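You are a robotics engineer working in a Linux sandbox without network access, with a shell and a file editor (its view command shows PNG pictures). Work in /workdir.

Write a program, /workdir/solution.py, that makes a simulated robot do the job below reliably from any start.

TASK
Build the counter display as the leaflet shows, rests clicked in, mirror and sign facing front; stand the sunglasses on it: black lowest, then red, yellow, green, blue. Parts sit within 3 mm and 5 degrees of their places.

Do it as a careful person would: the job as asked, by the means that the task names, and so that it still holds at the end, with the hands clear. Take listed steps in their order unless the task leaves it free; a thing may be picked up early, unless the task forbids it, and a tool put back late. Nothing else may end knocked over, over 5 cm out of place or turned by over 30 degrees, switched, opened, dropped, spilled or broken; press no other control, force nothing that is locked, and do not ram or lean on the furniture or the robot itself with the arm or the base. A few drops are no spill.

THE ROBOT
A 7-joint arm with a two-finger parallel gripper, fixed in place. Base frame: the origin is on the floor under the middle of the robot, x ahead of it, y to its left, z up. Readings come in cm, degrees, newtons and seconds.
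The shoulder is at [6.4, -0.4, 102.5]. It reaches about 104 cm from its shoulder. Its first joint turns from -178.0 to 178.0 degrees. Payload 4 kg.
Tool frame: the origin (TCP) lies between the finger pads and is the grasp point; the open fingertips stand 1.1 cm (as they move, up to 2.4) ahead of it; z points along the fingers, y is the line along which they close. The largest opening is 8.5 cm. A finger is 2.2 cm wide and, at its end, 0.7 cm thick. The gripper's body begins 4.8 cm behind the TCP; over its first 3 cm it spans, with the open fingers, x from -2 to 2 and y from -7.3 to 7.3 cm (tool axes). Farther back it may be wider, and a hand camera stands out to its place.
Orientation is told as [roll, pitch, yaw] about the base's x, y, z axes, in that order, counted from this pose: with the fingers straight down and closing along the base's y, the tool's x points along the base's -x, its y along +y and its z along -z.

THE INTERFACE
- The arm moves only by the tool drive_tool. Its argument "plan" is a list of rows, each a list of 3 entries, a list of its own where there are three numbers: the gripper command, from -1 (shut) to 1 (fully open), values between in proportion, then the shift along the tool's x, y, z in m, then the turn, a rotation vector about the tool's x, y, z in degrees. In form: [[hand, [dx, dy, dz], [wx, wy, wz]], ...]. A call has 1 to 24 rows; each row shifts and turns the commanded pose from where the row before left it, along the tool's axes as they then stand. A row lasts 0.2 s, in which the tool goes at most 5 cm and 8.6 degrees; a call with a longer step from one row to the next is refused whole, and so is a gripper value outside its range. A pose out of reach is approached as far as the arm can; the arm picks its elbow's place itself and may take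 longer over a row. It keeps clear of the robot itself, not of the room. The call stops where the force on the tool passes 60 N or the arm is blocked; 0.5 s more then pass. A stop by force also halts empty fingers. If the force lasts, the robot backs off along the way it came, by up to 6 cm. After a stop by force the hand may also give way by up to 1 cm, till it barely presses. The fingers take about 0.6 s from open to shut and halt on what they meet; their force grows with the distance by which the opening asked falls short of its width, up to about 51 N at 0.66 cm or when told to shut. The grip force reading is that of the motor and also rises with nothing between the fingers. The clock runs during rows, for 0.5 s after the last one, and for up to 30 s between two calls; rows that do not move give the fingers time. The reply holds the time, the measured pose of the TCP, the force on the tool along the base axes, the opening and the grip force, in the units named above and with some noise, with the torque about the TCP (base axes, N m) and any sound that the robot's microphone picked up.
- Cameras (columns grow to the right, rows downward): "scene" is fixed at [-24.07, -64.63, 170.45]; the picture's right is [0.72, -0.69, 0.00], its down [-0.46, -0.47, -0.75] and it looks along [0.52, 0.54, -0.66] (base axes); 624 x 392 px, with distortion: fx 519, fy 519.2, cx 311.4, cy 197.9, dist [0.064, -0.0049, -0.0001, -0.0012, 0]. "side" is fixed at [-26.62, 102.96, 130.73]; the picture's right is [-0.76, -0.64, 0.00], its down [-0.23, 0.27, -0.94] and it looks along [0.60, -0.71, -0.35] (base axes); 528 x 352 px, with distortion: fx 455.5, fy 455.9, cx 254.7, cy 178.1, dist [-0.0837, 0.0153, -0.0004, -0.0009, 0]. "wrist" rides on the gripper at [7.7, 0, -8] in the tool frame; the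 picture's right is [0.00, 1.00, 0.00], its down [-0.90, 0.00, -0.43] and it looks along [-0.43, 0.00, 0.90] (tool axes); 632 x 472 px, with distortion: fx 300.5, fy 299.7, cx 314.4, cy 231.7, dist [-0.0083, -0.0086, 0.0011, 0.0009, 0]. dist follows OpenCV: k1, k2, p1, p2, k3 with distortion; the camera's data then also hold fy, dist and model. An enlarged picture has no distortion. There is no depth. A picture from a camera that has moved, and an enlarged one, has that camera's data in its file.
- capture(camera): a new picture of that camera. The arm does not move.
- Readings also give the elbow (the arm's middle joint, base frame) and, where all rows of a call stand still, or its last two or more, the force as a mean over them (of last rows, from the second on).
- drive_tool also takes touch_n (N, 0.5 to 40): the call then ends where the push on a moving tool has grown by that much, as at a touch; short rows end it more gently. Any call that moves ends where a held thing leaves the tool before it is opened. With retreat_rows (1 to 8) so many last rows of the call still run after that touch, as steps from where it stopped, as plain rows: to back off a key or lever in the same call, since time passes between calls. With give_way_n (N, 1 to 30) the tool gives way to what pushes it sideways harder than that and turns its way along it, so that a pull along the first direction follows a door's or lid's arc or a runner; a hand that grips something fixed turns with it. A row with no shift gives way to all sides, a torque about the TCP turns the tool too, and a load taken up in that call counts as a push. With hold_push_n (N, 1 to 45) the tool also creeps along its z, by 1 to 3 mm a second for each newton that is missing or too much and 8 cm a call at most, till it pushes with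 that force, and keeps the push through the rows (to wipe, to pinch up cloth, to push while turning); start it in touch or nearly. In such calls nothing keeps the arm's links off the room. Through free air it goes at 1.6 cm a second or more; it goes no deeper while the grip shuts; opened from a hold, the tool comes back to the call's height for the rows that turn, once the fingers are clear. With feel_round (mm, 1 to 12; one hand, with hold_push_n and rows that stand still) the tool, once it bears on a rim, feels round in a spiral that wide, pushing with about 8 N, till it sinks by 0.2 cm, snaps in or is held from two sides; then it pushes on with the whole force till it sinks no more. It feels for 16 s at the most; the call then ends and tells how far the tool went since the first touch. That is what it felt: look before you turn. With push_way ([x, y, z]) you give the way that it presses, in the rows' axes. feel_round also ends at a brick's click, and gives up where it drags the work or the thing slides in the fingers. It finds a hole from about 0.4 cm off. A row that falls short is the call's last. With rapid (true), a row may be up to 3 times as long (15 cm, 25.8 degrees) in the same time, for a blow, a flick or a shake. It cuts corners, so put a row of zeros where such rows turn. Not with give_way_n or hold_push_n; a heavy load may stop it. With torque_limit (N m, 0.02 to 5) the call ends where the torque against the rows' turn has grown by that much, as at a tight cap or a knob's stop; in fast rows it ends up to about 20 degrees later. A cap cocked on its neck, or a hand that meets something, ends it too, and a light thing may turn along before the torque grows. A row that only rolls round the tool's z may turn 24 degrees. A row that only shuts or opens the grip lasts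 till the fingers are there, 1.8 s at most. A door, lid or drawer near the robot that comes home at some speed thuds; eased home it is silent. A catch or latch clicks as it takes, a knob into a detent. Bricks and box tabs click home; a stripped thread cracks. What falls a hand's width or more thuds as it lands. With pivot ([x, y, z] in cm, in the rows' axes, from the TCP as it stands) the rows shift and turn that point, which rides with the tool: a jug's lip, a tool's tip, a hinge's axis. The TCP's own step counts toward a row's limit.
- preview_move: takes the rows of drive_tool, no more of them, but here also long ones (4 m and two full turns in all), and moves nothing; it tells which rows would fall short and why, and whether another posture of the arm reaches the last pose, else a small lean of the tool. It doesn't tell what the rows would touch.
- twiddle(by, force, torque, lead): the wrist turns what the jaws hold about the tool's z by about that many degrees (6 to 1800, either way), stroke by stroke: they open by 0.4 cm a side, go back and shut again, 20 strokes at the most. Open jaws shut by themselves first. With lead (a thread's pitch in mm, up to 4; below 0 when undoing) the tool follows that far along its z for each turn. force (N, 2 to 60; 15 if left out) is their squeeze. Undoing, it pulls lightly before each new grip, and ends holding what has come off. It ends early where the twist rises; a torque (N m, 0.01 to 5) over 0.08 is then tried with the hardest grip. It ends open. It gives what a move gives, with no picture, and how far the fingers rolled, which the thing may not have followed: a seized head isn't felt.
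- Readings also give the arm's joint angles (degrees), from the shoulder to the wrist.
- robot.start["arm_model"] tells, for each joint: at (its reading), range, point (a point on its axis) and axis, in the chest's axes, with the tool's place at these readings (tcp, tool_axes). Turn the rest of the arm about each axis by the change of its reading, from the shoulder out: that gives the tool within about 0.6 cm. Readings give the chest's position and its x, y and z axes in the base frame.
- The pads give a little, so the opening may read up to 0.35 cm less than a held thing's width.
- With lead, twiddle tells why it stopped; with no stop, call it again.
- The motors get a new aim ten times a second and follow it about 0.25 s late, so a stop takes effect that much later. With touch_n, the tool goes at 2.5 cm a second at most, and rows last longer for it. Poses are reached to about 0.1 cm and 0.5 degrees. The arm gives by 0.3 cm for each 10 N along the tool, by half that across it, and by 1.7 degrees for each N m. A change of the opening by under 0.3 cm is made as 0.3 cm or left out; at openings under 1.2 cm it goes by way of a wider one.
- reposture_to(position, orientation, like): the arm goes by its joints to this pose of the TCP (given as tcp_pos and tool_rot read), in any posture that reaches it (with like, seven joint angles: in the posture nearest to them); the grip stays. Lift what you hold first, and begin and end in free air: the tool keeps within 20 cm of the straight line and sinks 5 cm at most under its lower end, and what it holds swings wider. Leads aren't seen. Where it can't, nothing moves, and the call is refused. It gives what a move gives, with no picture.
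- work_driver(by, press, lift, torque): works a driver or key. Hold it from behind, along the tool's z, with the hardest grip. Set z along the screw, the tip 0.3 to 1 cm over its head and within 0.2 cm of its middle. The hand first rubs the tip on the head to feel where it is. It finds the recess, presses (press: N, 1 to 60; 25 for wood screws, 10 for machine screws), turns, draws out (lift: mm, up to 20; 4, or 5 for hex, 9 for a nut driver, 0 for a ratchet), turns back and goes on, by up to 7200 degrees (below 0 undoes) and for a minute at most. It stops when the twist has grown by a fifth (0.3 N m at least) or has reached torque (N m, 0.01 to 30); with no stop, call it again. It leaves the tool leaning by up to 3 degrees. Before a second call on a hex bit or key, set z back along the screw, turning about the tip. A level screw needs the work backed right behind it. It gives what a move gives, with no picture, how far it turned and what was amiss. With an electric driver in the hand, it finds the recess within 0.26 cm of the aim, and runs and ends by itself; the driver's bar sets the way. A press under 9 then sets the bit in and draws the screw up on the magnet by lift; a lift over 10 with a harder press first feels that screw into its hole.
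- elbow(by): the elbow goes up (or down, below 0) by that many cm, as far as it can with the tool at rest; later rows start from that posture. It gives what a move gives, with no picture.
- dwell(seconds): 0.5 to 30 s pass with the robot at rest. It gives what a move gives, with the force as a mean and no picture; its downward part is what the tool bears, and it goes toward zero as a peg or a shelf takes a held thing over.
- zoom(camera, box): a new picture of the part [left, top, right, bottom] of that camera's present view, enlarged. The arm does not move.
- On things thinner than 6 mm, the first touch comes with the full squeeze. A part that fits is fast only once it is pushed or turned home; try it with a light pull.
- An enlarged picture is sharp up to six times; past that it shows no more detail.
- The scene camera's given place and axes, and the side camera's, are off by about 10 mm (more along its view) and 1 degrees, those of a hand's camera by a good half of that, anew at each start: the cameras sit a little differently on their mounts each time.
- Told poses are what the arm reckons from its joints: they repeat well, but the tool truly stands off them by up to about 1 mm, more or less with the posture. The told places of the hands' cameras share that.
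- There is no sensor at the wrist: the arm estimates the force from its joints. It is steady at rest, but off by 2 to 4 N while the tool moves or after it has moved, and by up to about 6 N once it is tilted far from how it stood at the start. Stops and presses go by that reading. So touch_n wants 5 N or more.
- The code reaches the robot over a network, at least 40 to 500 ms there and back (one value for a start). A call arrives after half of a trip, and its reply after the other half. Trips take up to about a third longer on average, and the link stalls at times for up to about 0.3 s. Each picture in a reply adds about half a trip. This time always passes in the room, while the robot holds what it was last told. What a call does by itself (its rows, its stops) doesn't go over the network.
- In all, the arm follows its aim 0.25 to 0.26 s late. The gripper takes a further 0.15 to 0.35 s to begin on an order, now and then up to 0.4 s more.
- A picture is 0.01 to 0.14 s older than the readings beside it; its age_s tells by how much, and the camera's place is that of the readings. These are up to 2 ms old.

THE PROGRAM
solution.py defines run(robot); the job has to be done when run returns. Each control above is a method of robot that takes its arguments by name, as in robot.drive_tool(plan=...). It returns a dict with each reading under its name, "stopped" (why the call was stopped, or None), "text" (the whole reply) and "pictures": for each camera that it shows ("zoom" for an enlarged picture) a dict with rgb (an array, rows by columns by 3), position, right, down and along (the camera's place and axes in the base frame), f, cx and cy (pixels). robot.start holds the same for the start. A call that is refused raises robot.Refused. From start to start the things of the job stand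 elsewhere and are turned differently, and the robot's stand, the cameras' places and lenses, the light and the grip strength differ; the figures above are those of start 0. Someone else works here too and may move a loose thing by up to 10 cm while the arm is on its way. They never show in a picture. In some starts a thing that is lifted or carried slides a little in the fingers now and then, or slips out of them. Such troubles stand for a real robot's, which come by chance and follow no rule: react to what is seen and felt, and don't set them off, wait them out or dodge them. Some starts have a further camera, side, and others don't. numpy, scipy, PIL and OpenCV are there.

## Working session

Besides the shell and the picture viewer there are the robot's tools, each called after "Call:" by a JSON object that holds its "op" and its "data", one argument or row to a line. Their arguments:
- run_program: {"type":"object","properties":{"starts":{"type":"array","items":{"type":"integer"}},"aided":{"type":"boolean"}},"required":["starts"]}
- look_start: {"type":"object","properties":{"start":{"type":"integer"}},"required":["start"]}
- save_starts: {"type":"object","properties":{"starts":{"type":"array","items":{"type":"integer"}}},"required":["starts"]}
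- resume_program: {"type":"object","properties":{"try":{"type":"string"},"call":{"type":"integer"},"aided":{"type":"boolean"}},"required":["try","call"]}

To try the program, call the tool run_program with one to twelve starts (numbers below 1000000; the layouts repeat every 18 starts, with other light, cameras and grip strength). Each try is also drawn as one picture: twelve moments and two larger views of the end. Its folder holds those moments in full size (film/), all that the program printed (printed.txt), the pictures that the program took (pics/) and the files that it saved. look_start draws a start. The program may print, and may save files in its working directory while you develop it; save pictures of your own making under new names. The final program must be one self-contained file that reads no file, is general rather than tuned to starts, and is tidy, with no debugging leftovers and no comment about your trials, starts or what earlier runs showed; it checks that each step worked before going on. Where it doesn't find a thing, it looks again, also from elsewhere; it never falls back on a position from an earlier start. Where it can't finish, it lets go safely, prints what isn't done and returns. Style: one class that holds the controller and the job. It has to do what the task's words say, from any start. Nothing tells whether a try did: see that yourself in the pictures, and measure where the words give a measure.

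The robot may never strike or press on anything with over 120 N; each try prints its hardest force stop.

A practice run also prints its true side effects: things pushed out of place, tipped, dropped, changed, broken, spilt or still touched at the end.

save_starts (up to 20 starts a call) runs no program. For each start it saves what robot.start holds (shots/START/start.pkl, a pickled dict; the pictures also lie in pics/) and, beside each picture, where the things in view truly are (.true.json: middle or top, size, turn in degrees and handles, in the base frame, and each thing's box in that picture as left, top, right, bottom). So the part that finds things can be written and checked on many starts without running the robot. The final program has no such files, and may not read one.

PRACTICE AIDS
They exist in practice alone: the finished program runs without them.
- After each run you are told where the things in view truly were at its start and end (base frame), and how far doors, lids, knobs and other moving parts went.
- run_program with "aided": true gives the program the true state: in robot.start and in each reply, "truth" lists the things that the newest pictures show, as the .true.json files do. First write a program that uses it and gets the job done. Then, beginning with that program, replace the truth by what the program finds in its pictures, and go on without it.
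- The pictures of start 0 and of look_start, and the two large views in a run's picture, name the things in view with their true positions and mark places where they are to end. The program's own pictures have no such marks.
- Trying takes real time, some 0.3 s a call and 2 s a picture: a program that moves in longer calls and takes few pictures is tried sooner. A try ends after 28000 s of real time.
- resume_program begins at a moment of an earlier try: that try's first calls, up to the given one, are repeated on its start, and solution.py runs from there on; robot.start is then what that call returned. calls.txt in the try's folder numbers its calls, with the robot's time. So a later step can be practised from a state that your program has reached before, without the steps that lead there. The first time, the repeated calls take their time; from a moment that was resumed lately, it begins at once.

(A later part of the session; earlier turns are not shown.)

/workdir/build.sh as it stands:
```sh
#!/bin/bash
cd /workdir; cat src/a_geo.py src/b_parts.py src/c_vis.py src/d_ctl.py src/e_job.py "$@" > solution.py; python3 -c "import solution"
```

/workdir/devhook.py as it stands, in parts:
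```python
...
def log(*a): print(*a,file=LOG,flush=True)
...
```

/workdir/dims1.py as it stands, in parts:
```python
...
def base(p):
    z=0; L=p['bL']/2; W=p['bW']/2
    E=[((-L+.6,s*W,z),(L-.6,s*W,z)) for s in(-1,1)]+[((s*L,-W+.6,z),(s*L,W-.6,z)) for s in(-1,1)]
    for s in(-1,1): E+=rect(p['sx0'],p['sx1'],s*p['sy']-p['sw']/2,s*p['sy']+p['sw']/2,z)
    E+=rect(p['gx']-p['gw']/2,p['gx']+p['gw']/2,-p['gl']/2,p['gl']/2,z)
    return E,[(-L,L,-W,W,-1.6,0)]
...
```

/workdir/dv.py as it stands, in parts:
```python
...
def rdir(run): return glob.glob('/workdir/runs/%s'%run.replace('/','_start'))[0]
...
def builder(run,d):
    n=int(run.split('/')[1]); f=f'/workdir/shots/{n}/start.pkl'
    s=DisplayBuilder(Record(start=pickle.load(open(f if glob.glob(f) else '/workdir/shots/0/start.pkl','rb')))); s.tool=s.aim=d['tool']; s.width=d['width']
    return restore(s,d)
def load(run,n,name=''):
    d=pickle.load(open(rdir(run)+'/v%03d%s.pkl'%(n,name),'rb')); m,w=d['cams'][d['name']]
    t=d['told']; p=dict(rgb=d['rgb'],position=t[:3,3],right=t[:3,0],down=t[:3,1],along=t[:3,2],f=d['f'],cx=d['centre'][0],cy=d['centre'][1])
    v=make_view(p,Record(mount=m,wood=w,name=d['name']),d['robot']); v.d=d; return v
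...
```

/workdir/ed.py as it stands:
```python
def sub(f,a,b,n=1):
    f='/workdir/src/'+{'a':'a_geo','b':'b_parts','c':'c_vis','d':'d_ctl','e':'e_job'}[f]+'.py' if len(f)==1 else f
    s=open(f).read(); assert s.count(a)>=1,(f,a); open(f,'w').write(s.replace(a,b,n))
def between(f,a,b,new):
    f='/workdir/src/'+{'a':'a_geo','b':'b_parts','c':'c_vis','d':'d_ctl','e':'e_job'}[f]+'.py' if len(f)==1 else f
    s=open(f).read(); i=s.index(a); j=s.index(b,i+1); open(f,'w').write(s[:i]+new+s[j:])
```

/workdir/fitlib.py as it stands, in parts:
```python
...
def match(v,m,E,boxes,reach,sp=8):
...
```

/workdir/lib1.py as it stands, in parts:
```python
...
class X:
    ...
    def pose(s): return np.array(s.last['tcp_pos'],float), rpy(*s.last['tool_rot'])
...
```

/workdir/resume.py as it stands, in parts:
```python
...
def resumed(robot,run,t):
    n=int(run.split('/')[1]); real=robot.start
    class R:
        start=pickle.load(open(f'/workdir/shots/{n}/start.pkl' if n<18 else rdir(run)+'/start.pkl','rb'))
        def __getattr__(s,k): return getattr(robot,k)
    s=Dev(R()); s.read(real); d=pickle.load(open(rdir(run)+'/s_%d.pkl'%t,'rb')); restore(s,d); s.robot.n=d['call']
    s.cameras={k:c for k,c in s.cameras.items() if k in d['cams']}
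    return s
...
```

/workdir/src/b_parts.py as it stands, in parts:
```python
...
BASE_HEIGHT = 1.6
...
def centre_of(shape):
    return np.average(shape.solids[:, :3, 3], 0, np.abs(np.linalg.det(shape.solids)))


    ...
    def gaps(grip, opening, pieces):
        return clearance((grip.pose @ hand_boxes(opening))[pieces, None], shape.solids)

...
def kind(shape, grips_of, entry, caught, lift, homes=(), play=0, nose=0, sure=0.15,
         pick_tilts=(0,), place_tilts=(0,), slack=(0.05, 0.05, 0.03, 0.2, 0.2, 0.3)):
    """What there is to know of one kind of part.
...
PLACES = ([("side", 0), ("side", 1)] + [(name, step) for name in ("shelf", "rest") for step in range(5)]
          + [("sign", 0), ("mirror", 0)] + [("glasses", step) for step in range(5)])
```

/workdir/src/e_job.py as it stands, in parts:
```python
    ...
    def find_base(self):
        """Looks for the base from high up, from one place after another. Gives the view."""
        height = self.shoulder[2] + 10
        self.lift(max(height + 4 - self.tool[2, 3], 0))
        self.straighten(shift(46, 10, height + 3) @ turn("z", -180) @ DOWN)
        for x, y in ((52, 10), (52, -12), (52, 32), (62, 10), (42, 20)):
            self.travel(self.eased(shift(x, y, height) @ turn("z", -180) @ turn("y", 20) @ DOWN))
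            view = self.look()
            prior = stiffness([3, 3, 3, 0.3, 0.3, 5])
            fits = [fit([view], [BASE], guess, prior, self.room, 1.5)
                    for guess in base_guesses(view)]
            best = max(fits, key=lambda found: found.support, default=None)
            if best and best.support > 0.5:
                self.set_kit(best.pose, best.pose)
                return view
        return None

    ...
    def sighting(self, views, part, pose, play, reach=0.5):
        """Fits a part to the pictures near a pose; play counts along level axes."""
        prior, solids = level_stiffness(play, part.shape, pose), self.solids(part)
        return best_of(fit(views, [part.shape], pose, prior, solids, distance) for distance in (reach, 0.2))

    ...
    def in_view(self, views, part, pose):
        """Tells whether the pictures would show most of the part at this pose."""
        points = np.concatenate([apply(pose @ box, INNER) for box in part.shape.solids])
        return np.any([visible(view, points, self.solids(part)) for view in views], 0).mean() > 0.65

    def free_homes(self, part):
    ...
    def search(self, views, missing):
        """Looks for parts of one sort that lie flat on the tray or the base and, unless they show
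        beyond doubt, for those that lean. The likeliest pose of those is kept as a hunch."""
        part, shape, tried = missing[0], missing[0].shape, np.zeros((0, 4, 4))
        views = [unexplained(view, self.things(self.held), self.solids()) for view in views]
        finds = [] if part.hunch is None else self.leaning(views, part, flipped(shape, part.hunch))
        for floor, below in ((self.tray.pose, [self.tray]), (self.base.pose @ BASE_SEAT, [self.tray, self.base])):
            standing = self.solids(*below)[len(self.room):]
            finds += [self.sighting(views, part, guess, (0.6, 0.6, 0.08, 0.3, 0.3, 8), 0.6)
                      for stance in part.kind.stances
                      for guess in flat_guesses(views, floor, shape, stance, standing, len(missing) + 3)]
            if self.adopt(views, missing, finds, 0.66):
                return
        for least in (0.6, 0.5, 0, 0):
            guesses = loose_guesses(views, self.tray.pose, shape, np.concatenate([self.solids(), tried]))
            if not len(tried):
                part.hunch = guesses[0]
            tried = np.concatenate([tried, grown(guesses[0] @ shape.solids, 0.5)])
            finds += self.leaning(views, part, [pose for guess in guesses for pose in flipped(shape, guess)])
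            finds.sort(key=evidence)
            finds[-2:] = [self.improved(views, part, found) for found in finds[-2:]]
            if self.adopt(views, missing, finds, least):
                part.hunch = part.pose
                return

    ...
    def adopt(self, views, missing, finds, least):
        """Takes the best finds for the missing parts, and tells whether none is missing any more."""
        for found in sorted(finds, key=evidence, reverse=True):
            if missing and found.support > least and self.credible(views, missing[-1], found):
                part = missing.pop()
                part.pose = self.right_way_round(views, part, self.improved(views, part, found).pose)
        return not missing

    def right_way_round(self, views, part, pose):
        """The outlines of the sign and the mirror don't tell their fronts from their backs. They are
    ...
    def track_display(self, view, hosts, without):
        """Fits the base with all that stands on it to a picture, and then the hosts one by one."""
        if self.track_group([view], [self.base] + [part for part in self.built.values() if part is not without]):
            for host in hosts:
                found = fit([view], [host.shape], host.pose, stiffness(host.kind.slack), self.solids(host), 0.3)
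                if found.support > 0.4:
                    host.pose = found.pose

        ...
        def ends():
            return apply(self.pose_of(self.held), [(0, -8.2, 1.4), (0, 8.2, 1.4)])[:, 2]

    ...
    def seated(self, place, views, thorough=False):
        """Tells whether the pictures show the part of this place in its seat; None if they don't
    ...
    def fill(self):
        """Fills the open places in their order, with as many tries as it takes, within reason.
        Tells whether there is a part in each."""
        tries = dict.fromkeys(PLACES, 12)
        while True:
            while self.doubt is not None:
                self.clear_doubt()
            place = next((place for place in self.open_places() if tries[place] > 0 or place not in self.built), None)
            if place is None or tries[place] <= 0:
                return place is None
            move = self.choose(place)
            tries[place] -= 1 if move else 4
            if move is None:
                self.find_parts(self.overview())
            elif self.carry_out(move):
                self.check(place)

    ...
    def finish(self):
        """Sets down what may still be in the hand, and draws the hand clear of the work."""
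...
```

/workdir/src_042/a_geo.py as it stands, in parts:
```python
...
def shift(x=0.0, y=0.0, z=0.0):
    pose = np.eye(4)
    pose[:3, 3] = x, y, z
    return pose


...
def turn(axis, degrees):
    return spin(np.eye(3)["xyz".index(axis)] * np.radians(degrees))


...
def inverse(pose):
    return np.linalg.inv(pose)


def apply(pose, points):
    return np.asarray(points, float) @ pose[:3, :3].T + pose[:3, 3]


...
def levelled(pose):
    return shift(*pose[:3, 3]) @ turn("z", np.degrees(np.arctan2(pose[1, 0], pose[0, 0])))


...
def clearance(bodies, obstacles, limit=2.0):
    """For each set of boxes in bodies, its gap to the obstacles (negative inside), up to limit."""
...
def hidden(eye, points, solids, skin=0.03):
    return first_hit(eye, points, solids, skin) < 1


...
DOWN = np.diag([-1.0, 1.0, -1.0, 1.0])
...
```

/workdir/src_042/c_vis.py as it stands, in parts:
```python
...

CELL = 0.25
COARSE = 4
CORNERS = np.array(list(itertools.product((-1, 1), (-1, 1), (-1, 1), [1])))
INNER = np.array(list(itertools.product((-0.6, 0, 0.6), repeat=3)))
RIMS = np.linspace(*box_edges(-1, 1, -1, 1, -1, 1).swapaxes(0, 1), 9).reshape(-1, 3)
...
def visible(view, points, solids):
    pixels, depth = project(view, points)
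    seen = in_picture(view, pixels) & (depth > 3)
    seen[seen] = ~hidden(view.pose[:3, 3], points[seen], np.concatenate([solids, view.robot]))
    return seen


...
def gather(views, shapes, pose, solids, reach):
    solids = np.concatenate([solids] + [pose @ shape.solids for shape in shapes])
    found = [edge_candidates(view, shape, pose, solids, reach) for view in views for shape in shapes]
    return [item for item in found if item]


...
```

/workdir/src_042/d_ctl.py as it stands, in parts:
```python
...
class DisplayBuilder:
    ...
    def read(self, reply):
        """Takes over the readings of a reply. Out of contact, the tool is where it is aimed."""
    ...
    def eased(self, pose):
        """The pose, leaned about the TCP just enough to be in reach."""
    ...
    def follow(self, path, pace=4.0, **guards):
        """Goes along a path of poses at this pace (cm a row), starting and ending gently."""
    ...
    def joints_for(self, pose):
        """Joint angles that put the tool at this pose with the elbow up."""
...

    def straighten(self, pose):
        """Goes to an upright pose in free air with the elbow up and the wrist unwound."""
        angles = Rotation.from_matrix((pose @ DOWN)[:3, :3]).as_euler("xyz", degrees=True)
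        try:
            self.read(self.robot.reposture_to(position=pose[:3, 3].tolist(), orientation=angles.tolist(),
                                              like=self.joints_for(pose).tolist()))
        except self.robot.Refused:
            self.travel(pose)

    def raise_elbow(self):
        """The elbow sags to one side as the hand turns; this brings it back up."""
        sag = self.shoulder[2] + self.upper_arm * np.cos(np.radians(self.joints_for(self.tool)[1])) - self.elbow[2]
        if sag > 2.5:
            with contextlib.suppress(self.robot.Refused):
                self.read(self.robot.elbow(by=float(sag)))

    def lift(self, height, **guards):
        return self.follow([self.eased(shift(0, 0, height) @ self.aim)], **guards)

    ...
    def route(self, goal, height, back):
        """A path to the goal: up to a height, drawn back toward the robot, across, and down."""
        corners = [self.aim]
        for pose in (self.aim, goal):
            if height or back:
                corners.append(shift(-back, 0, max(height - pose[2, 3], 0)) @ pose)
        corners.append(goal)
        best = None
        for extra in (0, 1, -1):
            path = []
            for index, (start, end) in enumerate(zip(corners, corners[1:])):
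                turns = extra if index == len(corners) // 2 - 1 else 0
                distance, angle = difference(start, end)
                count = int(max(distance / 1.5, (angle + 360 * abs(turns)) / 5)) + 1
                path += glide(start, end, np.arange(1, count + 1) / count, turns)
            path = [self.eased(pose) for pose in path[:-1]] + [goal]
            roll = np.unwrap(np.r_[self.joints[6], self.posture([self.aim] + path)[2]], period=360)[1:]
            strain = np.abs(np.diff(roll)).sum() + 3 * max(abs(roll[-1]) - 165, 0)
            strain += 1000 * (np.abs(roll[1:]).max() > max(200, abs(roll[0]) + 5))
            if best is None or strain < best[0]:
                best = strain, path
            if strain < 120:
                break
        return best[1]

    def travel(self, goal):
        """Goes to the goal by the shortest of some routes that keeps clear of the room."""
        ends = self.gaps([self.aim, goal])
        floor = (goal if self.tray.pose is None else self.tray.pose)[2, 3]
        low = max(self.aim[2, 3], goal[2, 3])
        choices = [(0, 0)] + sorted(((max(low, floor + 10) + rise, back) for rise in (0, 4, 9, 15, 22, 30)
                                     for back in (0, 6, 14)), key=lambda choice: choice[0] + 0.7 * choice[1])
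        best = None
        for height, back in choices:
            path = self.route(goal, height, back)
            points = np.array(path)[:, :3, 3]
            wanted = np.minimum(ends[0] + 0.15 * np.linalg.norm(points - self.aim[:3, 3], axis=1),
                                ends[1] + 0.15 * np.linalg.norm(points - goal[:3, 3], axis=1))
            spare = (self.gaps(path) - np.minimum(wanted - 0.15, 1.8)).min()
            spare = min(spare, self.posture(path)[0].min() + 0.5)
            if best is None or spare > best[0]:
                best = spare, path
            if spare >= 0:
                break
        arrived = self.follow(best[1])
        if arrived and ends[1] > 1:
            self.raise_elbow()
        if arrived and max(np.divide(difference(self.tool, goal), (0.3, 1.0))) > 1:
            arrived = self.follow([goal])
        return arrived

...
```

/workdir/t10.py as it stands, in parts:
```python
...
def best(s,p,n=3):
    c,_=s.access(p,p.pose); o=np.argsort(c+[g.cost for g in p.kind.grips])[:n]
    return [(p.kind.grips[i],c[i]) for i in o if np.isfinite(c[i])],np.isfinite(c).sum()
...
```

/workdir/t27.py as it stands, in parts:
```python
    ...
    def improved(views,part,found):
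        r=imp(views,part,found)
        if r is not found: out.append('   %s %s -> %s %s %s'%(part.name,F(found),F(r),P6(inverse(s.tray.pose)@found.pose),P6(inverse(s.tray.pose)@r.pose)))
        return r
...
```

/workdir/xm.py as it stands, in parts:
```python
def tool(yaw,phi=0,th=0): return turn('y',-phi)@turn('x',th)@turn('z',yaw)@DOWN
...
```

```bash
cd /workdir && export OMP_NUM_THREADS=1 && cat > e2.py <<'E'
exec(open('ed.py').read())
sub('e','''                part.pose = self.right_way_round(views, part, self.improved(views, part, found).pose)
        return not missing
''','''                found = self.settled(views, part, self.improved(views, part, found))
                part.pose = self.right_way_round(views, part, found.pose)
        return not missing

    def settled(self, views, part, found):
        """A part that has room to lie flat where it is seen, and ground under its middle, lies flat."""
        stance = max(part.kind.stances, key=lambda stance: stance[2, :3] @ found.pose[2, :3])
        ground, solids = levelled(found.pose @ inverse(stance)), self.solids(part)
        for height in (self.tray.pose[2, 3], self.base.pose[2, 3] + BASE_HEIGHT):
            ground[:3, 3] = *apply(found.pose, centre_of(part.shape))[:2], height
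            carried = hidden(*apply(ground, [(0, 0, 0.2), (0, 0, -0.3)])[:, None], solids, 0.2)[0]
            if carried and clearance((shift(0, 0, 0.2) @ ground @ stance @ part.shape.solids)[None], solids)[0] > 0:
                flat = self.sighting(views, part, ground @ stance, FLAT_PLAY, 0.6)
                return flat if flat.support > found.support - 0.1 else found
        return found
''')
sub('e','''            finds += [self.sighting(views, part, guess, (0.6, 0.6, 0.08, 0.3, 0.3, 8), 0.6)
''','''            finds += [self.sighting(views, part, guess, FLAT_PLAY, 0.6)
''')
sub('c','''CELL = 0.25
COARSE = 4
''','''CELL = 0.25
COARSE = 4
FLAT_PLAY = (0.6, 0.6, 0.08, 0.3, 0.3, 8)
''')
sub('e','''        """Tells whether the pictures would show most of the part at this pose."""
        points = np.concatenate([apply(pose @ box, INNER) for box in part.shape.solids])
        return np.any([visible(view, points, self.solids(part)) for view in views], 0).mean() > 0.65
''','''        """Tells whether the pictures would show most of the part at this pose, and large enough."""
        points, solids = np.concatenate([apply(pose @ box, INNER) for box in part.shape.solids]), self.solids(part)
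        edges = sum(len(found.points) for found in gather(views, [part.shape], pose, solids, 0.1))
        return edges >= 30 and np.any([visible(view, points, solids) for view in views], 0).mean() > 0.65
''')
E
python3 e2.py && timeout 560 python3 t27.py 37 38 39 40 43 44 47 48
```

```text
042/37 28s sh(-15.5 27.9 0.1 t0) sh(-9.5 27.9 0.1 t0) sh(-3.5 27.9 0.1 t0) sh(9.8 31.0 0.1 t0) sh(2.5 27.9 0.1 t0) re(12.1 -38.3 1.0 t90)
042/38 26s sh(-15.5 28.0 0.1 t0) sh(-9.5 28.0 0.1 t0) sh(-3.5 28.0 0.1 t0) sh(2.5 28.0 0.1 t0) sh(8.5 28.0 0.1 t0) re(7.9 -35.3 1.9 t126)
042/39 47s sh(-15.5 28.0 0.0 t0H) sh(-9.5 28.0 0.1 t0) sh(-3.5 28.0 0.0 t0) sh(2.5 28.0 0.1 t0) sh(8.5 28.0 0.0 t0)
042/40 28s sh(-15.5 28.0 0.0 t0) sh(-9.5 28.0 0.0 t0) sh(-3.5 28.0 0.0 t0) sh(2.5 28.0 -0.0 t0) sh(8.5 28.0 -0.0 t0) re(-5.1 -34.6 1.0 t90)
042/43 29s sh(-9.6 28.1 -0.1 t0) sh(-3.5 28.1 -0.1 t0) sh(-15.9 30.3 -0.1 t0) sh(9.6 28.6 -0.1 t0) sh(3.7 30.2 -0.1 t0)
042/44 25s sh(-18.0 26.6 -0.1 t25) sh(-10.7 25.3 0.0 t0) sh(-3.5 28.0 0.1 t0) sh(2.5 28.0 0.1 t0) sh(8.5 28.0 0.1 t0)
042/47 43s sh(-9.5 27.9 0.0 t0H) sh(-15.5 27.9 0.0 t0) sh(-3.5 28.0 0.1 t0) sh(2.5 27.9 0.0 t0) sh(7.9 33.9 0.1 t0) re(-11.2 -39.3 1.0 t90)
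042/48 24s sh(-15.5 28.0 -0.0 t0) sh(-9.5 28.0 -0.0 t0) sh(-3.5 28.0 0.0 t0) sh(2.5 28.0 -0.0 t0) sh(8.5 28.0 0.0 t0)
```

```bash
cd /workdir && for r in 042_start45 032_start27 034_start33 042_start41; do echo == $r; grep -E "MOVE|^   v[0-9]+ |out of" runs/$r/log.txt | awk '{l=$0; if ($1 ~ /^v/) {s=$0; sub(/.*\[/,"",s); sub(/\].*/,"",s); split(s,q," "); f=(q[6]<0); if (f!=pf) {print m; print p; print l}; pf=f; p=l} else if ($1=="MOVE") m=l; else print l}' | cut -c1-170 | head -14; done; grep -nE "^(35[6-9]|36[0-2]|37[3-9]|380) " runs/042_start37/moves.txt | cut -c1-150
```

```text
== 042_start45
   ! t657.7 [45.37, -28.38, 100.08] [0.5, -2.0, -0.4] w 3.68 ['out of reach, approached as far as the arm can: row 1']
MOVE t596 c342 rest 4 from [5.16 -34.49 0.99 | -46.4 -90.0 97.5] grip 2.8 [0.33 0.   2.1 ] dir [-0.98  0.   -0.21] cam [-0.  0.  1.] tilts 0 0 cost 25.2 stage [-9.00 -38.
   v69 t627 c358 q [ -66   72   -2  130 -118   86 -160] w 2.82
   v70 t658 c373 q [ -79   57  -93   79 -128  -93  175] w 3.68
   ! t662.1 [35.47, -25.64, 94.98] [2.6, -0.6, 1.2] w 3.68 ['out of reach, approached as far as the arm can: row 1']
   ! t1005.4 [58.07, 5.22, 113.72] [0.6, -1.7, -1.1] w 1.28 ['out of reach, approached as far as the arm can: row 1']
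== 032_start27
   ! t496.6 [39.55, -28.51, 99.0] [1.5, 0.2, 0.3] w 3.65 ['out of reach, approached as far as the arm can: row 1']
MOVE t440 c309 rest 4 from [5.19 -34.51 0.98 | -73.8 -90.0 124.2] grip 2.8 [0.43 0.   2.15] dir [-0.94  0.   -0.34] cam [-0.  0.  1.] tilts 0 0 cost 20.8 stage [-15.00 -3
   v61 t468 c323 q [ -62   67   12  136 -113   89 -164] w 2.79
   v62 t497 c335 q [ -88   57  -96   89 -130  -90  175] w 3.65
   ! t500.5 [29.68, -25.54, 93.93] [0.7, 0.6, 1.5] w 3.65 ['out of reach, approached as far as the arm can: row 1']
   ! t794.2 [58.08, 5.14, 113.7] [1.6, -0.5, 1.8] w 1.27 ['out of reach, approached as far as the arm can: row 1']
== 034_start33
   ! t445.4 [38.95, -25.06, 94.82] [1.4, 0.6, 1.8] w 3.67 ['out of reach, approached as far as the arm can: row 6 (row 6: joint 4 at it']
   ! t450.3 [36.74, -25.11, 94.59] [0.3, 0.6, 0.7] w 3.67 ['out of reach, approached as far as the arm can: row 18 (row 18: joint 4 at ']
   ! t453.3 [37.15, -24.18, 94.98] [1.1, 1.1, 1.1] w 3.67 ['out of reach, approached as far as the arm can: row 10 (row 10: joint 4 at ']
   ! t456.1 [39.05, -24.39, 92.9] [0.4, 1.6, 0.0] w 2.77 ['out of reach, approached as far as the arm can: row 7 (row 7: joint 4 at it']
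   ! t457.1 [39.12, -24.46, 93.08] [1.2, 1.5, 2.1] w 2.77 ['out of reach, approached as far as the arm can: row 2 (row 2: joint 4 at it']
   ! t459.1 [39.34, -24.87, 93.78] [0.1, 0.4, 1.3] w 2.77 ['out of reach, approached as far as the arm can: row 6 (row 6: joint 4 at it']
   ! t461.5 [37.63, -25.19, 94.49] [-0.1, 1.7, 1.8] w 2.77 ['out of reach, approached as far as the arm can: row 7 (row 7: joint 4 at it']
   ! t464.0 [37.87, -24.56, 94.67] [1.9, 1.4, 0.1] w 2.77 ['out of reach, approached as far as the arm can: row 7 (row 7: joint 4 at it']
   ! t466.2 [39.41, -24.8, 92.95] [-0.7, 1.0, 2.2] w 2.77 ['out of reach, approached as far as the arm can: row 6 (row 6: joint 4 at it']
   ! t468.3 [39.42, -25.02, 93.27] [0.7, 1.0, 0.6] w 2.77 ['out of reach, approached as far as the arm can: row 2 (row 2: joint 4, 5 at']
   ! t470.4 [39.65, -25.45, 93.72] [1.6, 0.7, 0.6] w 2.77 ['out of reach, approached as far as the arm can: row 7 (row 7: joint 4, 5 at']
   ! t475.2 [30.13, -26.73, 97.99] [-0.2, -0.1, -1.3] w 2.77 ['out of reach, approached as far as the arm can: row 1']
MOVE t464 c313 rest 3 from [-9.00 -38.00 0.90 | 0.0 0.0 180.0] grip 1.2 [-0.8   0.    0.85] dir [ 0.  0. -1.] cam [ 1. -0.  0.] tilts 0 0 cost 0.0 
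   v63 t470 c317 q [-129   99  -76  145 -176   22  115] w 2.77
== 042_start41
MOVE t598 c302 rest 4 from [12.32 -37.56 1.03 | 92.4 -87.5 -137.6] grip 2.8 [0.56 0.   2.1 ] dir [-0.91  0.   -0.42] cam [ 0. -0. -1.] tilts 0 0 cost 28.1 stage [-9.00 -3
   v58 t613 c306 q [ -4  53  20  82 -11  24 -25] w 4.37
   v59 t630 c312 q [ -66   56   -7  134   55  -65 -167] w 2.81
MOVE t598 c302 rest 4 from [12.32 -37.56 1.03 | 92.4 -87.5 -137.6] grip 2.8 [0.56 0.   2.1 ] dir [-0.91  0.   -0.42] cam [ 0. -0. -1.] tilts 0 0 cost 28.1 stage [-9.00 -3
   v60 t634 c316 q [ -66   60   -6  133   55  -67 -165] w 2.81
   v61 t660 c330 q [ -44   36  -16   66    1   79 -149] w 3.67
210:356 drive_ 5 touch_n t619.4 [65.02, -23.23, 80.29] [2.0, -25.4, -48.7] F [-1.3, -0.5, -0.7] w 2.83 
211:357 drive_ 24 t625.1 [55.34, -25.45, 82.52] [0.0, 65.0, -179.8] F [0.0, 0.0, 1.5] w 2.83 
212:358 drive_ 1 t625.9 [55.35, -25.48, 82.53] [0.3, 65.0, -179.6] F [0.0, 0.0, 1.7] w 2.83 
213:359 elbow 0 by t627.6 [55.32, -25.51, 82.58] [0.1, 65.0, 179.8] F [-0.6, -0.6, 0.9] w 2.83 
221:373 drive_ 4 t644.4 [50.91, -25.49, 86.44] [0.9, 66.0, -179.7] F [0.7, 0.5, 0.4] w 3.67 
222:374 drive_ 12 t648.7 [52.42, -28.4, 100.01] [-7.0, 5.0, 179.4] F [-0.3, -0.6, -1.1] w 3.67 
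223:376 drive_ 7 t651.1 [42.42, -25.59, 95.15] [0.0, 31.9, -179.8] F [-1.5, 0.9, -0.5] w 3.67 
224:378 drive_ 8 t654.2 [52.43, -16.92, 98.61] [22.2, 4.8, -178.5] F [0.7, 0.4, -1.2] w 3.67 
225:380 drive_ 24 t659.4 [55.13, -20.27, 92.95] [1.8, 13.5, 110.3] F [-0.4, -1.0, 0.7] w 2.75 
```

```bash
cd /workdir && python3 - <<'E'
import re,glob,numpy as np
Q=[]
for f in glob.glob('runs/04[02]_start*/log.txt')+glob.glob('runs/03[458]_start*/log.txt'):
    m=''
    for l in open(f):
        if l.startswith('MOVE'): m=' '.join(l.split()[3:5])+(' S' if 'stage' in l else '')
        r=re.match(r'   v(\d+) .*q \[(.*)\]',l)
        if r: Q.append((f[5:16],m,int(r.group(1)),np.array(r.group(2).split(),int)))
A=np.array([q[3] for q in Q if q[0] not in('042_start37','042_start45','034_start33')])
print(len(A)); print(np.percentile(np.abs(A),[50,90,99,99.9],axis=0).round())
for f,m,v,q in Q:
    if f not in('042_start37','042_start45','034_start33') and (q[5]<0 or abs(q[2])>80 or abs(q[4])>80): print(f,m,v,q)
E
```

```text
2376
[[ 23.  38.  20.  86.  16.  63.  91.]
 [ 57.  57.  34. 114.  32.  90. 141.]
 [101.  77.  49. 134.  88. 105. 167.]
 [131. 109.  70. 145. 173. 113. 175.]]
040_start12 sign 0 S 38 [108  81 138 128 -67  92 -60]
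042_start47 rest 4 S 113 [-96  56  -4 123 -86  61  -2]
042_start47 rest 4 S 114 [-96  60  -4 122 -87  62   2]
042_start40 rest 4 S 78 [ -84   74   16  136  -89   94 -151]
042_start40 rest 4 S 79 [ -84   76   16  134  -91   93 -151]
042_start38 rest 4 S 94 [ 64  41  -4 126 100  44  19]
042_start38 rest 4 S 95 [ 59  48  -2 123 110  43  14]
042_start41 rest 4 S 59 [ -66   56   -7  134   55  -65 -167]
042_start41 rest 4 S 60 [ -66   60   -6  133   55  -67 -165]
034_start19 rest 4 S 73 [ -76   57   -8  138   63  -65 -162]
034_start19 rest 4 S 74 [ -76   60   -8  137   64  -65 -160]
034_start23 rest 4 S 59 [ -74   56   -3  139   65  -68 -164]
034_start23 rest 4 S 60 [ -74   59   -4  137   65  -68 -163]
035_start25 side 0 S 6 [-12  49 -15 133 -88  64   0]
035_start25 side 0 S 7 [-12  52 -14 132 -89  64   4]
034_start32 rest 4 S 59 [ -82   76   19  134  -90   97 -151]
034_start32 rest 4 S 60 [ -82   79   19  133  -91   97 -150]
034_start32 rest 4 S 61 [ -82   78   18  133  -91   96 -150]
034_start32 rest 4 S 62 [ -83   77   18  134  -89   96 -151]
034_start32 rest 4 S 63 [ -83   78   18  133  -91   96 -150]
034_start32 rest 4 S 64 [ -83   78   17  133  -90   95 -151]
034_start32 rest 4 S 65 [ -84   76   17  135  -90   95 -151]
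034_start32 rest 4 S 66 [ -83   77   17  134  -92   94 -150]
034_start32 rest 4 S 67 [ -83   78   16  134  -92   94 -150]
034_start32 rest 4 S 81 [-104   75   -7  133  -87   68   28]
034_start32 rest 4 S 82 [-105   78   -6  132  -87   68   30]
034_start32 rest 4 S 83 [-104   78   -5  132  -88   70   30]
034_start32 rest 4 S 84 [-104   77   -5  132  -86   72   29]
034_start32 rest 4 S 85 [-103   79   -5  131  -87   71   30]
034_start32 rest 4 S 86 [-103   79   -4  131  -87   72   30]
034_start32 rest 4 S 87 [-102   77   -3  132  -86   74   28]
034_start32 rest 4 S 88 [-101   78   -3  131  -87   73   29]
034_start32 rest 4 S 89 [-100   78   -2  132  -88   74   30]
034_start32 rest 4 S 97 [ -88   73   12  135  -89   89 -151]
034_start32 rest 4 S 98 [ -88   76   12  133  -89   88 -151]
034_start35 rest 4 S 60 [ -84   80  -11  140 -111   78   42]
034_start35 rest 4 S 61 [ -83   83  -11  138 -110   79   43]
034_start35 rest 4 S 62 [-128  102  -65  145 -175   22  116]
034_start35 rest 4 S 63 [-131  104  -66  145 -175   20  122]
034_start35 rest 4 S 64 [-131  110  -60  145 -150   21  114]
034_start35 rest 4 65 [-129  114  -74  145 -173   20  145]
034_start35 rest 4 66 [-136  108  -73  145 -173   12  137]
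034_start35 rest 4 67 [-134  111  -62  145 -120   18  150]
```

```bash
cd /workdir && export OMP_NUM_THREADS=1 && cat > e2.py <<'E'
exec(open('ed.py').read())
between('d','    def straighten(self, pose):','    def raise_elbow(self):','''    def twisted(self):
        """Tells whether the wrist is bent backward or far aside, or the elbow has swung out."""
        return self.joints[5] < 0 or np.abs(self.joints[[2, 4]]).max() > 80

    def straighten(self):
        """Lifts the hand high over the work, and there turns it upright, with the elbow up and the
        wrist unwound."""
        height = self.shoulder[2] + 14
        self.follow([self.eased(shift(0, 0, rise) @ self.aim)
                     for rise in np.linspace(0, max(height - self.tool[2, 3], 0), 12)[1:]], touch_n=20 if self.held else 25)
        x, y = self.tool[:2, 3] - self.shoulder[:2]
        bearing = np.clip(np.degrees(np.arctan2(y, x)), -45, 45)
        for swing, radius in itertools.product((bearing, 0), (42, 52)):
            pose = shift(*self.shoulder[:2], height) @ turn("z", swing) @ shift(radius) @ turn("z", 180)
            with contextlib.suppress(self.robot.Refused):
                return self.read(self.robot.reposture_to(
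                    position=pose[:3, 3].tolist(), orientation=[0, 0, float(swing % 360 - 180)],
                    like=self.joints_for(pose @ DOWN).tolist()))

''')
sub('d',''' for rise in np.linspace(0, max(height - self.tool[2, 3], 0), 12)[1:]], touch_n=20 if self.held else 25)''',''' for rise in np.linspace(0, max(height - self.tool[2, 3], 0), 12)[1:]])''')
sub('d','''    def travel(self, goal):
        """Goes to the goal by the shortest of some routes that keeps clear of the room."""
''','''    def clear_route(self, goal):
        """The shortest of some routes to the goal that keeps clear of the room."""
''')
sub('d','''        arrived = self.follow(best[1])
        if arrived and ends[1] > 1:
''','''        return best[1]

    def travel(self, goal):
        """Goes to the goal, from a fresh posture if the arm gets stuck. Tells whether it is there."""
        arrived = self.follow(self.clear_route(goal))
        if self.fell_short and (self.twisted() or abs(self.joints[6]) > 172):
            self.straighten()
            arrived = self.follow(self.clear_route(goal))
        if arrived and self.gaps([goal])[0] > 1:
''')
sub('e','''        self.lift(max(height + 4 - self.tool[2, 3], 0))
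        self.straighten(shift(46, 10, height + 3) @ turn("z", -180) @ DOWN)
''','''        self.straighten()
''')
sub('e','''        while True:
            while self.doubt is not None:
''','''        while True:
            if self.twisted():
                self.straighten()
            while self.doubt is not None:
''')
E
python3 e2.py && cat > e1.py <<'E'
@guarded
def run(robot):
    s=resumed(robot,'042/37',654)
    s.opening=s.width
    print('before',s.joints,s.tool[:3,3],s.twisted())
    s.straighten()
    print('after',s.joints,s.tool[:3,3],s.twisted(),s.last['text'][:300])
    PLACES[:]=[p for p in PLACES if p in s.built or p==('rest',4)]
    s.doubt=s.tray.pose[:3,3]+(3,-38,0)
    print(s.fill())
    s.finish()
E
./build.sh devhook.py resume.py e1.py; rm -f log.txt moves.txt; sed -n '371,376p' runs/042_start37/calls.txt | cut -c1-120
```

```text
371 640.0 s drive_tool
372 642.9 s drive_tool
373 644.4 s drive_tool
374 648.7 s drive_tool
375 648.8 s zoom
376 651.1 s drive_tool
```

Call:
{"op": "resume_program", "data": {
  "try": "042_start37",
  "call": 373
}}

```text
start 37: the program ran to its end; ended at 724 s after 47 calls; force stops 0; side effects: none; picture: runs/043_start37/film.png
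truly, at the start (base frame, cm): stepped side middle [55.1, 26.2, 84.3], turned -90.0 degrees; stepped side middle [55.1, -1.2, 84.3], turned -90.0 degrees; display shelf middle [39.8, 40.5, 75.6], turned -90.0 degrees; black display sunglasses middle [58.1, -12.7, 77.3], turned -90.0 degrees; display shelf middle [45.8, 40.5, 75.6], turned -90.0 degrees; red display sunglasses middle [40.1, -12.7, 77.3], turned -90.0 degrees; display shelf middle [51.8, 40.5, 75.6], turned -90.0 degrees; yellow display sunglasses middle [64.1, -12.7, 77.3], turned -90.0 degrees; display shelf middle [57.8, 40.5, 75.6], turned -90.0 degrees; green display sunglasses middle [46.1, -12.7, 77.3], turned -90.0 degrees; display shelf middle [65.1, 43.6, 75.6], turned 93.0 degrees; blue display sunglasses middle [52.1, -12.7, 77.3], turned -90.0 degrees; display mirror middle [69.8, -16.0, 80.5], turned -90.0 degrees; name sign middle [69.8, 40.5, 76.7], turned -90.0 degrees; nose rest middle [40.3, -25.5, 77.6], turned -90.0 degrees; nose rest middle [46.3, -25.5, 77.6], turned -90.0 degrees
truly, at the end (base frame, cm): stepped side middle [56.3, 20.7, 84.7], turned -90.0 degrees; stepped side middle [56.3, 4.3, 84.7], turned -90.0 degrees; display shelf middle [45.7, 12.5, 78.8], turned -90.0 degrees; black display sunglasses middle [58.2, -12.7, 77.3], turned -90.0 degrees; display shelf middle [50.5, 12.5, 81.6], turned -90.0 degrees; red display sunglasses middle [40.2, -12.7, 77.3], turned -90.0 degrees; display shelf middle [55.3, 12.5, 84.4], turned -90.0 degrees; yellow display sunglasses middle [64.2, -12.7, 77.3], turned -90.0 degrees; display shelf middle [60.1, 12.5, 87.2], turned -90.0 degrees; green display sunglasses middle [46.2, -12.7, 77.3], turned -90.0 degrees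; display shelf middle [64.9, 12.5, 90.0], turned -90.0 degrees; blue display sunglasses middle [52.2, -12.7, 77.3], turned -90.0 degrees; display mirror middle [69.8, -16.0, 80.5], turned -90.0 degrees; name sign middle [69.8, 40.5, 76.7], turned -90.0 degrees; nose rest middle [45.6, 12.5, 80.8], turned -90.0 degrees; nose rest middle [50.4, 12.5, 83.6], turned -90.0 degrees
before [-64.1  49.2  -9.9 133.7  53.7 -61.2   7.4] [ 50.88 -25.46  86.41] True
after [-29.   14.9   1.3  67.2  -0.5  97.9   0.6] [ 42.49 -20.74 116.47] False t: 656.0
tcp_pos: [42.49, -20.74, 116.47]
tool_rot: [-0.2, -0.1, 150.4]
force: [0.1, -2.4, -1.9]
moment: [0.38, 0.13, 0.11]
width: 3.67
grip_force: 0.1
joint angles: [-29.0, 14.9, 1.3, 67.2, -0.5, 97.9, 0.6]
elbow: [15.2, -5.69, 143.11]
chest position: [0.01, 0.0, 102.49]
chest axes: [[1.0, 0.0, 0.0
True
notes  real 109
```

Call:
{"op": "resume_program", "data": {
  "try": "042_start37",
  "call": 435
}}

```text
start 37: the program ran to its end; ended at 806 s after 45 calls; force stops 0; side effects: none; picture: runs/044_start37/film.png
truly, at the start (base frame, cm): stepped side middle [55.1, 26.2, 84.3], turned -90.0 degrees; stepped side middle [55.1, -1.2, 84.3], turned -90.0 degrees; display shelf middle [39.8, 40.5, 75.6], turned -90.0 degrees; black display sunglasses middle [58.1, -12.7, 77.3], turned -90.0 degrees; display shelf middle [45.8, 40.5, 75.6], turned -90.0 degrees; red display sunglasses middle [40.1, -12.7, 77.3], turned -90.0 degrees; display shelf middle [51.8, 40.5, 75.6], turned -90.0 degrees; yellow display sunglasses middle [64.1, -12.7, 77.3], turned -90.0 degrees; display shelf middle [57.8, 40.5, 75.6], turned -90.0 degrees; green display sunglasses middle [46.1, -12.7, 77.3], turned -90.0 degrees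; display shelf middle [65.1, 43.6, 75.6], turned 93.0 degrees; blue display sunglasses middle [52.1, -12.7, 77.3], turned -90.0 degrees; display mirror middle [69.8, -16.0, 80.5], turned -90.0 degrees; name sign middle [69.8, 40.5, 76.7], turned -90.0 degrees; nose rest middle [40.3, -25.5, 77.6], turned -90.0 degrees; nose rest middle [46.3, -25.5, 77.6], turned -90.0 degrees
truly, at the end (base frame, cm): stepped side middle [56.2, 20.7, 84.7], turned -90.0 degrees; stepped side middle [56.2, 4.3, 84.7], turned -90.0 degrees; display shelf middle [45.6, 12.5, 78.8], turned -90.0 degrees; black display sunglasses middle [58.2, -12.7, 77.3], turned -90.0 degrees; display shelf middle [50.4, 12.5, 81.6], turned -90.0 degrees; red display sunglasses middle [40.2, -12.7, 77.3], turned -90.0 degrees; display shelf middle [55.2, 12.5, 84.4], turned -90.0 degrees; yellow display sunglasses middle [64.2, -12.7, 77.3], turned -90.0 degrees; display shelf middle [60.0, 12.5, 87.2], turned -90.0 degrees; green display sunglasses middle [46.2, -12.7, 77.3], turned -90.0 degrees; display shelf middle [64.8, 12.5, 90.0], turned -90.0 degrees; blue display sunglasses middle [52.2, -12.7, 77.3], turned -90.0 degrees; display mirror middle [69.8, -16.0, 80.5], turned -90.0 degrees; name sign middle [69.8, 40.5, 76.7], turned -90.0 degrees; nose rest middle [45.5, 12.5, 80.8], turned -90.0 degrees; nose rest middle [50.3, 12.5, 83.6], turned -90.0 degrees
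before [  -4.9   30.9  101.9  129.   165.2  -94.  -151.1] [12.59 -7.49 98.72] True
after [-44.6  14.9   1.   67.3  -0.4  97.9   0.6] [ 35.66 -29.65 116.44] False t: 740.7
tcp_pos: [35.66, -29.65, 116.44]
tool_rot: [-0.1, 0.0, 135.1]
force: [-0.3, -2.6, 0.7]
moment: [0.21, 0.12, 0.01]
width: 2.75
grip_force: 0.0
joint angles: [-44.6, 14.9, 1.0, 67.3, -0.4, 97.9, 0.6]
elbow: [13.3, -7.99, 143.11]
chest position: [0.01, 0.0, 102.49]
chest axes: [[1.0, 0.0, 0.0]
True
notes  real 109
```

```bash
cd /workdir; for s in 40 47 37 43 45; do echo == $s; grep -v "far s" runs/042_start$s/log.txt | awk '/^MOVE/{m=$0; c++} c>=1 && /stock not|search|picked False|seen.*False|left the tool|held False/{if (m!="") print m; m=""; print}' | cut -c1-140 | head -$([ $s = 37 ] && echo 9 || echo 34); done
```

```text
== 40
MOVE t302 c156 shelf 4 from [-3.64 28.01 0.24 | -0.0 9.7 0.1] grip 0.26 [-1.37  0.    0.98] dir [ 0.  0. -1.] cam [-0. -1.  0.] tilts 0 0 co
   seen shelf False 0.75/0.32 314 [-0.02 0.03 0.04 | -0.1 -0.0 -0.2] 
   picked False w 1.85 F [-0.1 -0.5  1.3]
MOVE t330 c165 shelf 4 from [-3.58 27.99 0.11 | -0.0 9.7 0.0] grip 0.26 [-1.37  0.    0.98] dir [ 0.  0. -1.] cam [0. 1. 0.] tilts 0 0 cost 
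   picked False w 1.39 F [-0.3 -1.  -2.6]
  stock not glasses False 0.63/0.56 15 [0.30 0.02 0.02 | 0.0 0.0 -0.5] 
  stock not glasses False 0.63/0.56 15 [0.30 0.02 0.02 | 0.1 0.0 -0.7] 
  search glasses blue  v44 55s None  hunch[-3.72 -28.50 7.98 | 113.2 -25.3 89.7]
  search glasses blue close v47 55s [-3.01 -25.31 -0.06 | -0.1 1.3 -0.3]  hunch[-3.01 -25.31 -0.06 | -0.1 1.3 -0.3]
== 47
MOVE t281 c166 shelf 4 from [-3.62 27.95 0.31 | 0.1 9.8 0.0] grip 3.0 [0.   0.   0.15] dir [ 0.  0. -1.] cam [-0. -1.  0.] tilts 0 0 cost 1.
   seen shelf False 0.73/0.35 254 [0.03 0.04 -0.03 | -0.2 -0.1 -0.2] 
   picked False w 4.64 F [0.9 2.4 0. ]
MOVE t295 c175 shelf 4 from [-3.57 27.96 0.18 | 0.0 9.9 0.1] grip 0.26 [-1.37  0.    0.98] dir [ 0.  0. -1.] cam [-0. -1.  0.] tilts 0 0 cos
   picked False w 1.4 F [ 0.5 -0.4 -1.7]
MOVE t327 c189 shelf 4 from [-3.59 27.96 0.11 | -0.4 9.9 -0.1] grip 0.26 [-1.37  0.    0.98] dir [ 0.  0. -1.] cam [0. 1. 0.] tilts 0 0 cost
   picked False w 1.4 F [-0.2 -0.1 -0.5]
  stock not glasses False 0.50/0.46 15 [0.23 0.01 0.01 | 0.1 -0.0 -0.8] 
  stock not glasses False 0.46/0.43 15 [0.10 0.01 0.01 | 0.0 -0.0 0.0] 
  search glasses blue  v49 46s None  hunch[1.02 -31.24 2.97 | -108.6 -73.5 101.4]
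  search glasses blue close v52 78s [-3.25 -25.18 0.10 | -0.1 4.4 -0.6]  hunch[-3.25 -25.18 0.10 | -0.1 4.4 -0.6]
MOVE t397 c211 shelf 4 from [-3.59 27.97 0.07 | 0.1 9.8 -0.1] grip 0.26 [-1.37  0.    1.17] dir [ 0.   -0.17 -0.98] cam [-0. -1.  0.] tilts 
   picked False w 1.4 F [-0.7  1.  -0.7]
MOVE t454 c226 shelf 4 from [-3.53 28.07 0.08 | -0.4 9.3 4.2] grip 0.26 [-1.37  0.    1.17] dir [ 0.   -0.17 -0.98] cam [ 0.  1. -0.] tilts 
   ! t482.6 [45.82, 30.81, 80.31] [-1.1, -0.5, -1.7] w 0.0 ['stopped in row 5: the held thing left the tool; the commanded pose is now t']
  stock not rest False 0.65/0.56 12 [0.01 -0.09 -0.08 | -0.0 -0.0 0.0] 
  stock not glasses False 0.65/0.65 17 [0.10 0.00 0.01 | 0.0 -0.0 -0.6] 
  stock not glasses False 0.68/0.59 15 [0.27 0.03 0.02 | 0.1 -0.0 -1.3] 
  stock not rest False 0.18/0.18 6 [-0.05 0.01 -0.00 | -0.0 -0.0 0.0] 
  search shelf   v62 9s [-3.56 28.05 0.10 | -0.1 -0.0 3.9]  
  search rest   v62 27s [17.17 10.79 9.90 | -130.7 -41.5 -68.4]  hunch[17.17 10.79 9.90 | -130.7 -41.5 -68.4]
  search glasses green  v62 59s None  hunch[16.82 28.13 5.12 | 175.9 -49.1 -179.8]
  search glasses blue  v62 39s None  hunch[-3.24 -27.94 7.09 | 111.1 -16.2 109.0]
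  search rest  close v65 45s None  hunch[17.38 1.88 3.77 | -139.6 57.7 -40.8]
  search glasses green close v68 40s None  hunch[17.07 10.03 0.24 | 4.8 -2.3 170.6]
  search glasses blue close v71 60s [-3.12 -25.16 0.07 | -0.5 2.6 -0.4]  hunch[-3.12 -25.16 0.07 | -0.5 2.6 -0.4]
  stock not rest False 0.08/0.05 80 [0.05 -0.02 -0.00 | 0.0 0.0 0.1] 
  search rest   v77 9s [-11.19 -39.26 0.97 | -138.4 -90.0 157.6]  
MOVE t671 c276 shelf 4 from [-3.56 28.02 0.12 | -0.1 -0.0 3.9] grip 3.0 [0.   0.   0.15] dir [ 0.  0. -1.] cam [-0. -1.  0.] tilts 0 0 cost 
   ! t695.7 [46.76, 30.59, 79.09] [-0.8, 0.0, -3.5] w 1.91 ['stopped in row 5: the held thing left the tool; the commanded pose is now t']
   held False 0.05/0.01 0.06/0.01 497 HUNT 0.10/0.05 [0.00 0.00 -0.00 | 0.0 0.0 0.0] 
  search shelf   v83 46s None  hunch[-4.00 21.06 -0.93 | 37.7 7.5 -27.4]
  search shelf  close v86 12s [-3.47 28.05 0.10 | -0.0 -0.1 3.8]  hunch[-4.00 21.06 -0.93 | 37.7 7.5 -27.4]
== 37
MOVE t95 c24 side 0 from [-0.20 13.65 0.19 | 0.1 0.0 0.1] grip 0.6 [3.8 0.  9.6] dir [ 0.  0. -1.] cam [-1.  0.  0.] tilts 0 0 cost 0.0 
   ! t110.5 [59.99, 20.59, 89.33] [-1.1, -1.3, -0.4] w 0.0 ['stopped in row 5: the held thing left the tool; the commanded pose is now t']
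  stock not side False 0.13/0.11 529 [-0.13 -0.15 0.03 | -0.0 -0.1 0.5] 
  search side   v11 28s [1.03 17.98 1.18 | 85.0 0.0 -3.6]  hunch[1.03 17.98 1.18 | 85.0 0.0 -3.6]
  search side  close v14 13s [1.06 18.05 1.25 | 85.1 0.2 -3.6]  hunch[1.03 17.98 1.18 | 85.0 0.0 -3.6]
MOVE t395 c211 shelf 4 from [9.75 31.04 0.06 | -0.1 -0.3 2.5] grip 3.0 [0.   2.5  0.34] dir [ 0.    0.17 -0.98] cam [0. 1. 0.] tilts 0 0 cos
   picked False w 4.64 F [ 0.9 -1.6  0.6]
MOVE t654 c379 rest 4 from [3.00 -37.98 0.88 | -0.0 0.1 -178.9] grip 1.2 [-0.8   0.    0.85] dir [ 0.  0. -1.] cam [ 1. -0.  0.] tilts 0 0 c
   picked False w 2.75 F [-0.4 -1.   0.7]
== 43
MOVE t212 c97 shelf 1 from [-9.53 28.07 -0.21 | -0.4 -4.1 0.2] grip 0.26 [-1.37  0.    0.98] dir [ 0.  0. -1.] cam [-0. -1.  0.] tilts 0 0 c
   seen shelf False 0.70/0.40 240 [0.00 -0.01 0.00 | -0.2 0.0 -0.4] 
   picked False w 1.84 F [-0.1  1.2  0.6]
== 45
MOVE t248 c116 shelf 2 from [8.49 27.99 0.03 | -0.0 -0.0 0.0] grip 3.0 [0.   0.   0.34] dir [ 0.    0.17 -0.98] cam [-0. -1. -0.] tilts 0 0 
   ! t263.5 [62.25, 38.49, 93.66] [0.2, -3.1, 0.4] w 0.0 ['stopped in row 6: the held thing left the tool; the commanded pose is now t']
  search shelf   v30 14s [4.44 28.18 0.01 | 0.0 -0.1 -0.6]  
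MOVE t349 c182 shelf 4 from [-9.52 27.99 0.03 | 0.0 -0.1 0.1] grip 3.0 [0.   0.   0.15] dir [ 0.  0. -1.] cam [-0. -1.  0.] tilts 0 0 cost 0
   seen shelf False 0.01/0.00 239 [-0.08 -0.00 0.00 | -0.0 -0.0 -179.8] 
   picked False w 4.61 F [ 0.9 -0.6 -0.5]
  stock not shelf False 0.01/0.00 547 [-0.19 -0.00 0.00 | -0.0 -0.0 -179.7] 
  search shelf   v44 14s [-2.31 26.99 0.02 | -0.0 -0.2 -2.1]  
```

```bash
cd /workdir && export OMP_NUM_THREADS=1 && cat > t28.py <<'E'
import time,re,multiprocessing as mp
exec(open('/workdir/dv.py').read())
def F(f,seat): return '%.2f/%.2f/%d%s'%(f.support,f.weakest,f.count,(inverse(seat)@f.pose)[:3,3].round(1))
def prep(run):
    L=open(rdir(run)+'/log.txt').read().split('\nMOVE')[-1].split('\n'); k=[i for i,l in enumerate(L) if l.startswith('   seated') and 'True' in l][0]
    N=[int(l.split()[0][1:]) for l in L[k:] if re.match(r'   v\d',l)][:3]
    V=[load(run,i) for i in N]; s=builder(run,V[-1].d)
    for v in V: v.camera=s.wrist; v.pose=v.told@s.wrist.mount
    return s,V
def one(run):
    s,V=prep(run); s.track_display(V[1],[],None); o=run
    for place in [('sign',0),('mirror',0)]+[('glasses',i) for i in range(5)]:
        part,seat=s.built[place],s.seat(place)
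        if 'v' in sys.argv:
            if place[0]=='sign': o+=' '+' | '.join(F(s.sighting(V,part,shift(0,0,r)@seat,(.3,.3,.25,2,2,2)),seat) for r in (0,.7*part.kind.entry))
        else: o+=' %s'%s.seated(place,V)
    return o
if __name__=='__main__':
    with mp.Pool(2) as P:
        for r in P.imap(one,[a if '/' in a else '042/'+a for a in sys.argv[1:] if a!='v']): print(r,flush=True)
E
python3 t28.py v 38 39 40 41 42 43 44 45 46 47 48
```

```text
042/38 0.79/0.63/150[ 0.  -0.   0.1] | 0.71/0.58/155[-0.1 -0.   0.7]
042/39 0.72/0.57/164[ 0.1  0.1 -0.2] | 0.65/0.51/170[-0.   0.   0.9]
042/40 0.76/0.70/158[ 0.1  0.  -0. ] | 0.69/0.64/238[ 0.1 -0.   1.1]
042/41 0.73/0.68/156[0.1 0.  0.1] | 0.58/0.58/237[0.1 0.  1.2]
042/42 0.79/0.65/162[ 0.  -0.1  0. ] | 0.68/0.56/170[-0.1 -0.1  0.9]
042/43 0.80/0.52/164[-0.2 -0.   0.1] | 0.81/0.66/171[-0.1 -0.1  0.8]
042/44 0.76/0.65/153[ 0.1  0.1 -0. ] | 0.76/0.68/173[0.1 0.  1.1]
042/45 0.74/0.70/156[ 0.   0.1 -0. ] | 0.64/0.63/232[0.1 0.  1.1]
042/46 0.73/0.67/158[0.1 0.  0. ] | 0.69/0.61/235[0.1 0.  1.2]
042/47 0.78/0.64/143[ 0.1  0.  -0. ] | 0.76/0.56/149[0.2 0.  0.9]
042/48 0.78/0.60/144[ 0.1  0.1 -0. ] | 0.71/0.59/153[-0.1  0.   0.6]
```

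```bash
cd /workdir && export OMP_NUM_THREADS=1 && (timeout 1700 python3 t21.py > v/t21_new.txt 2>&1; echo done >> v/t21_new.txt)
```

```text
(no output)
```

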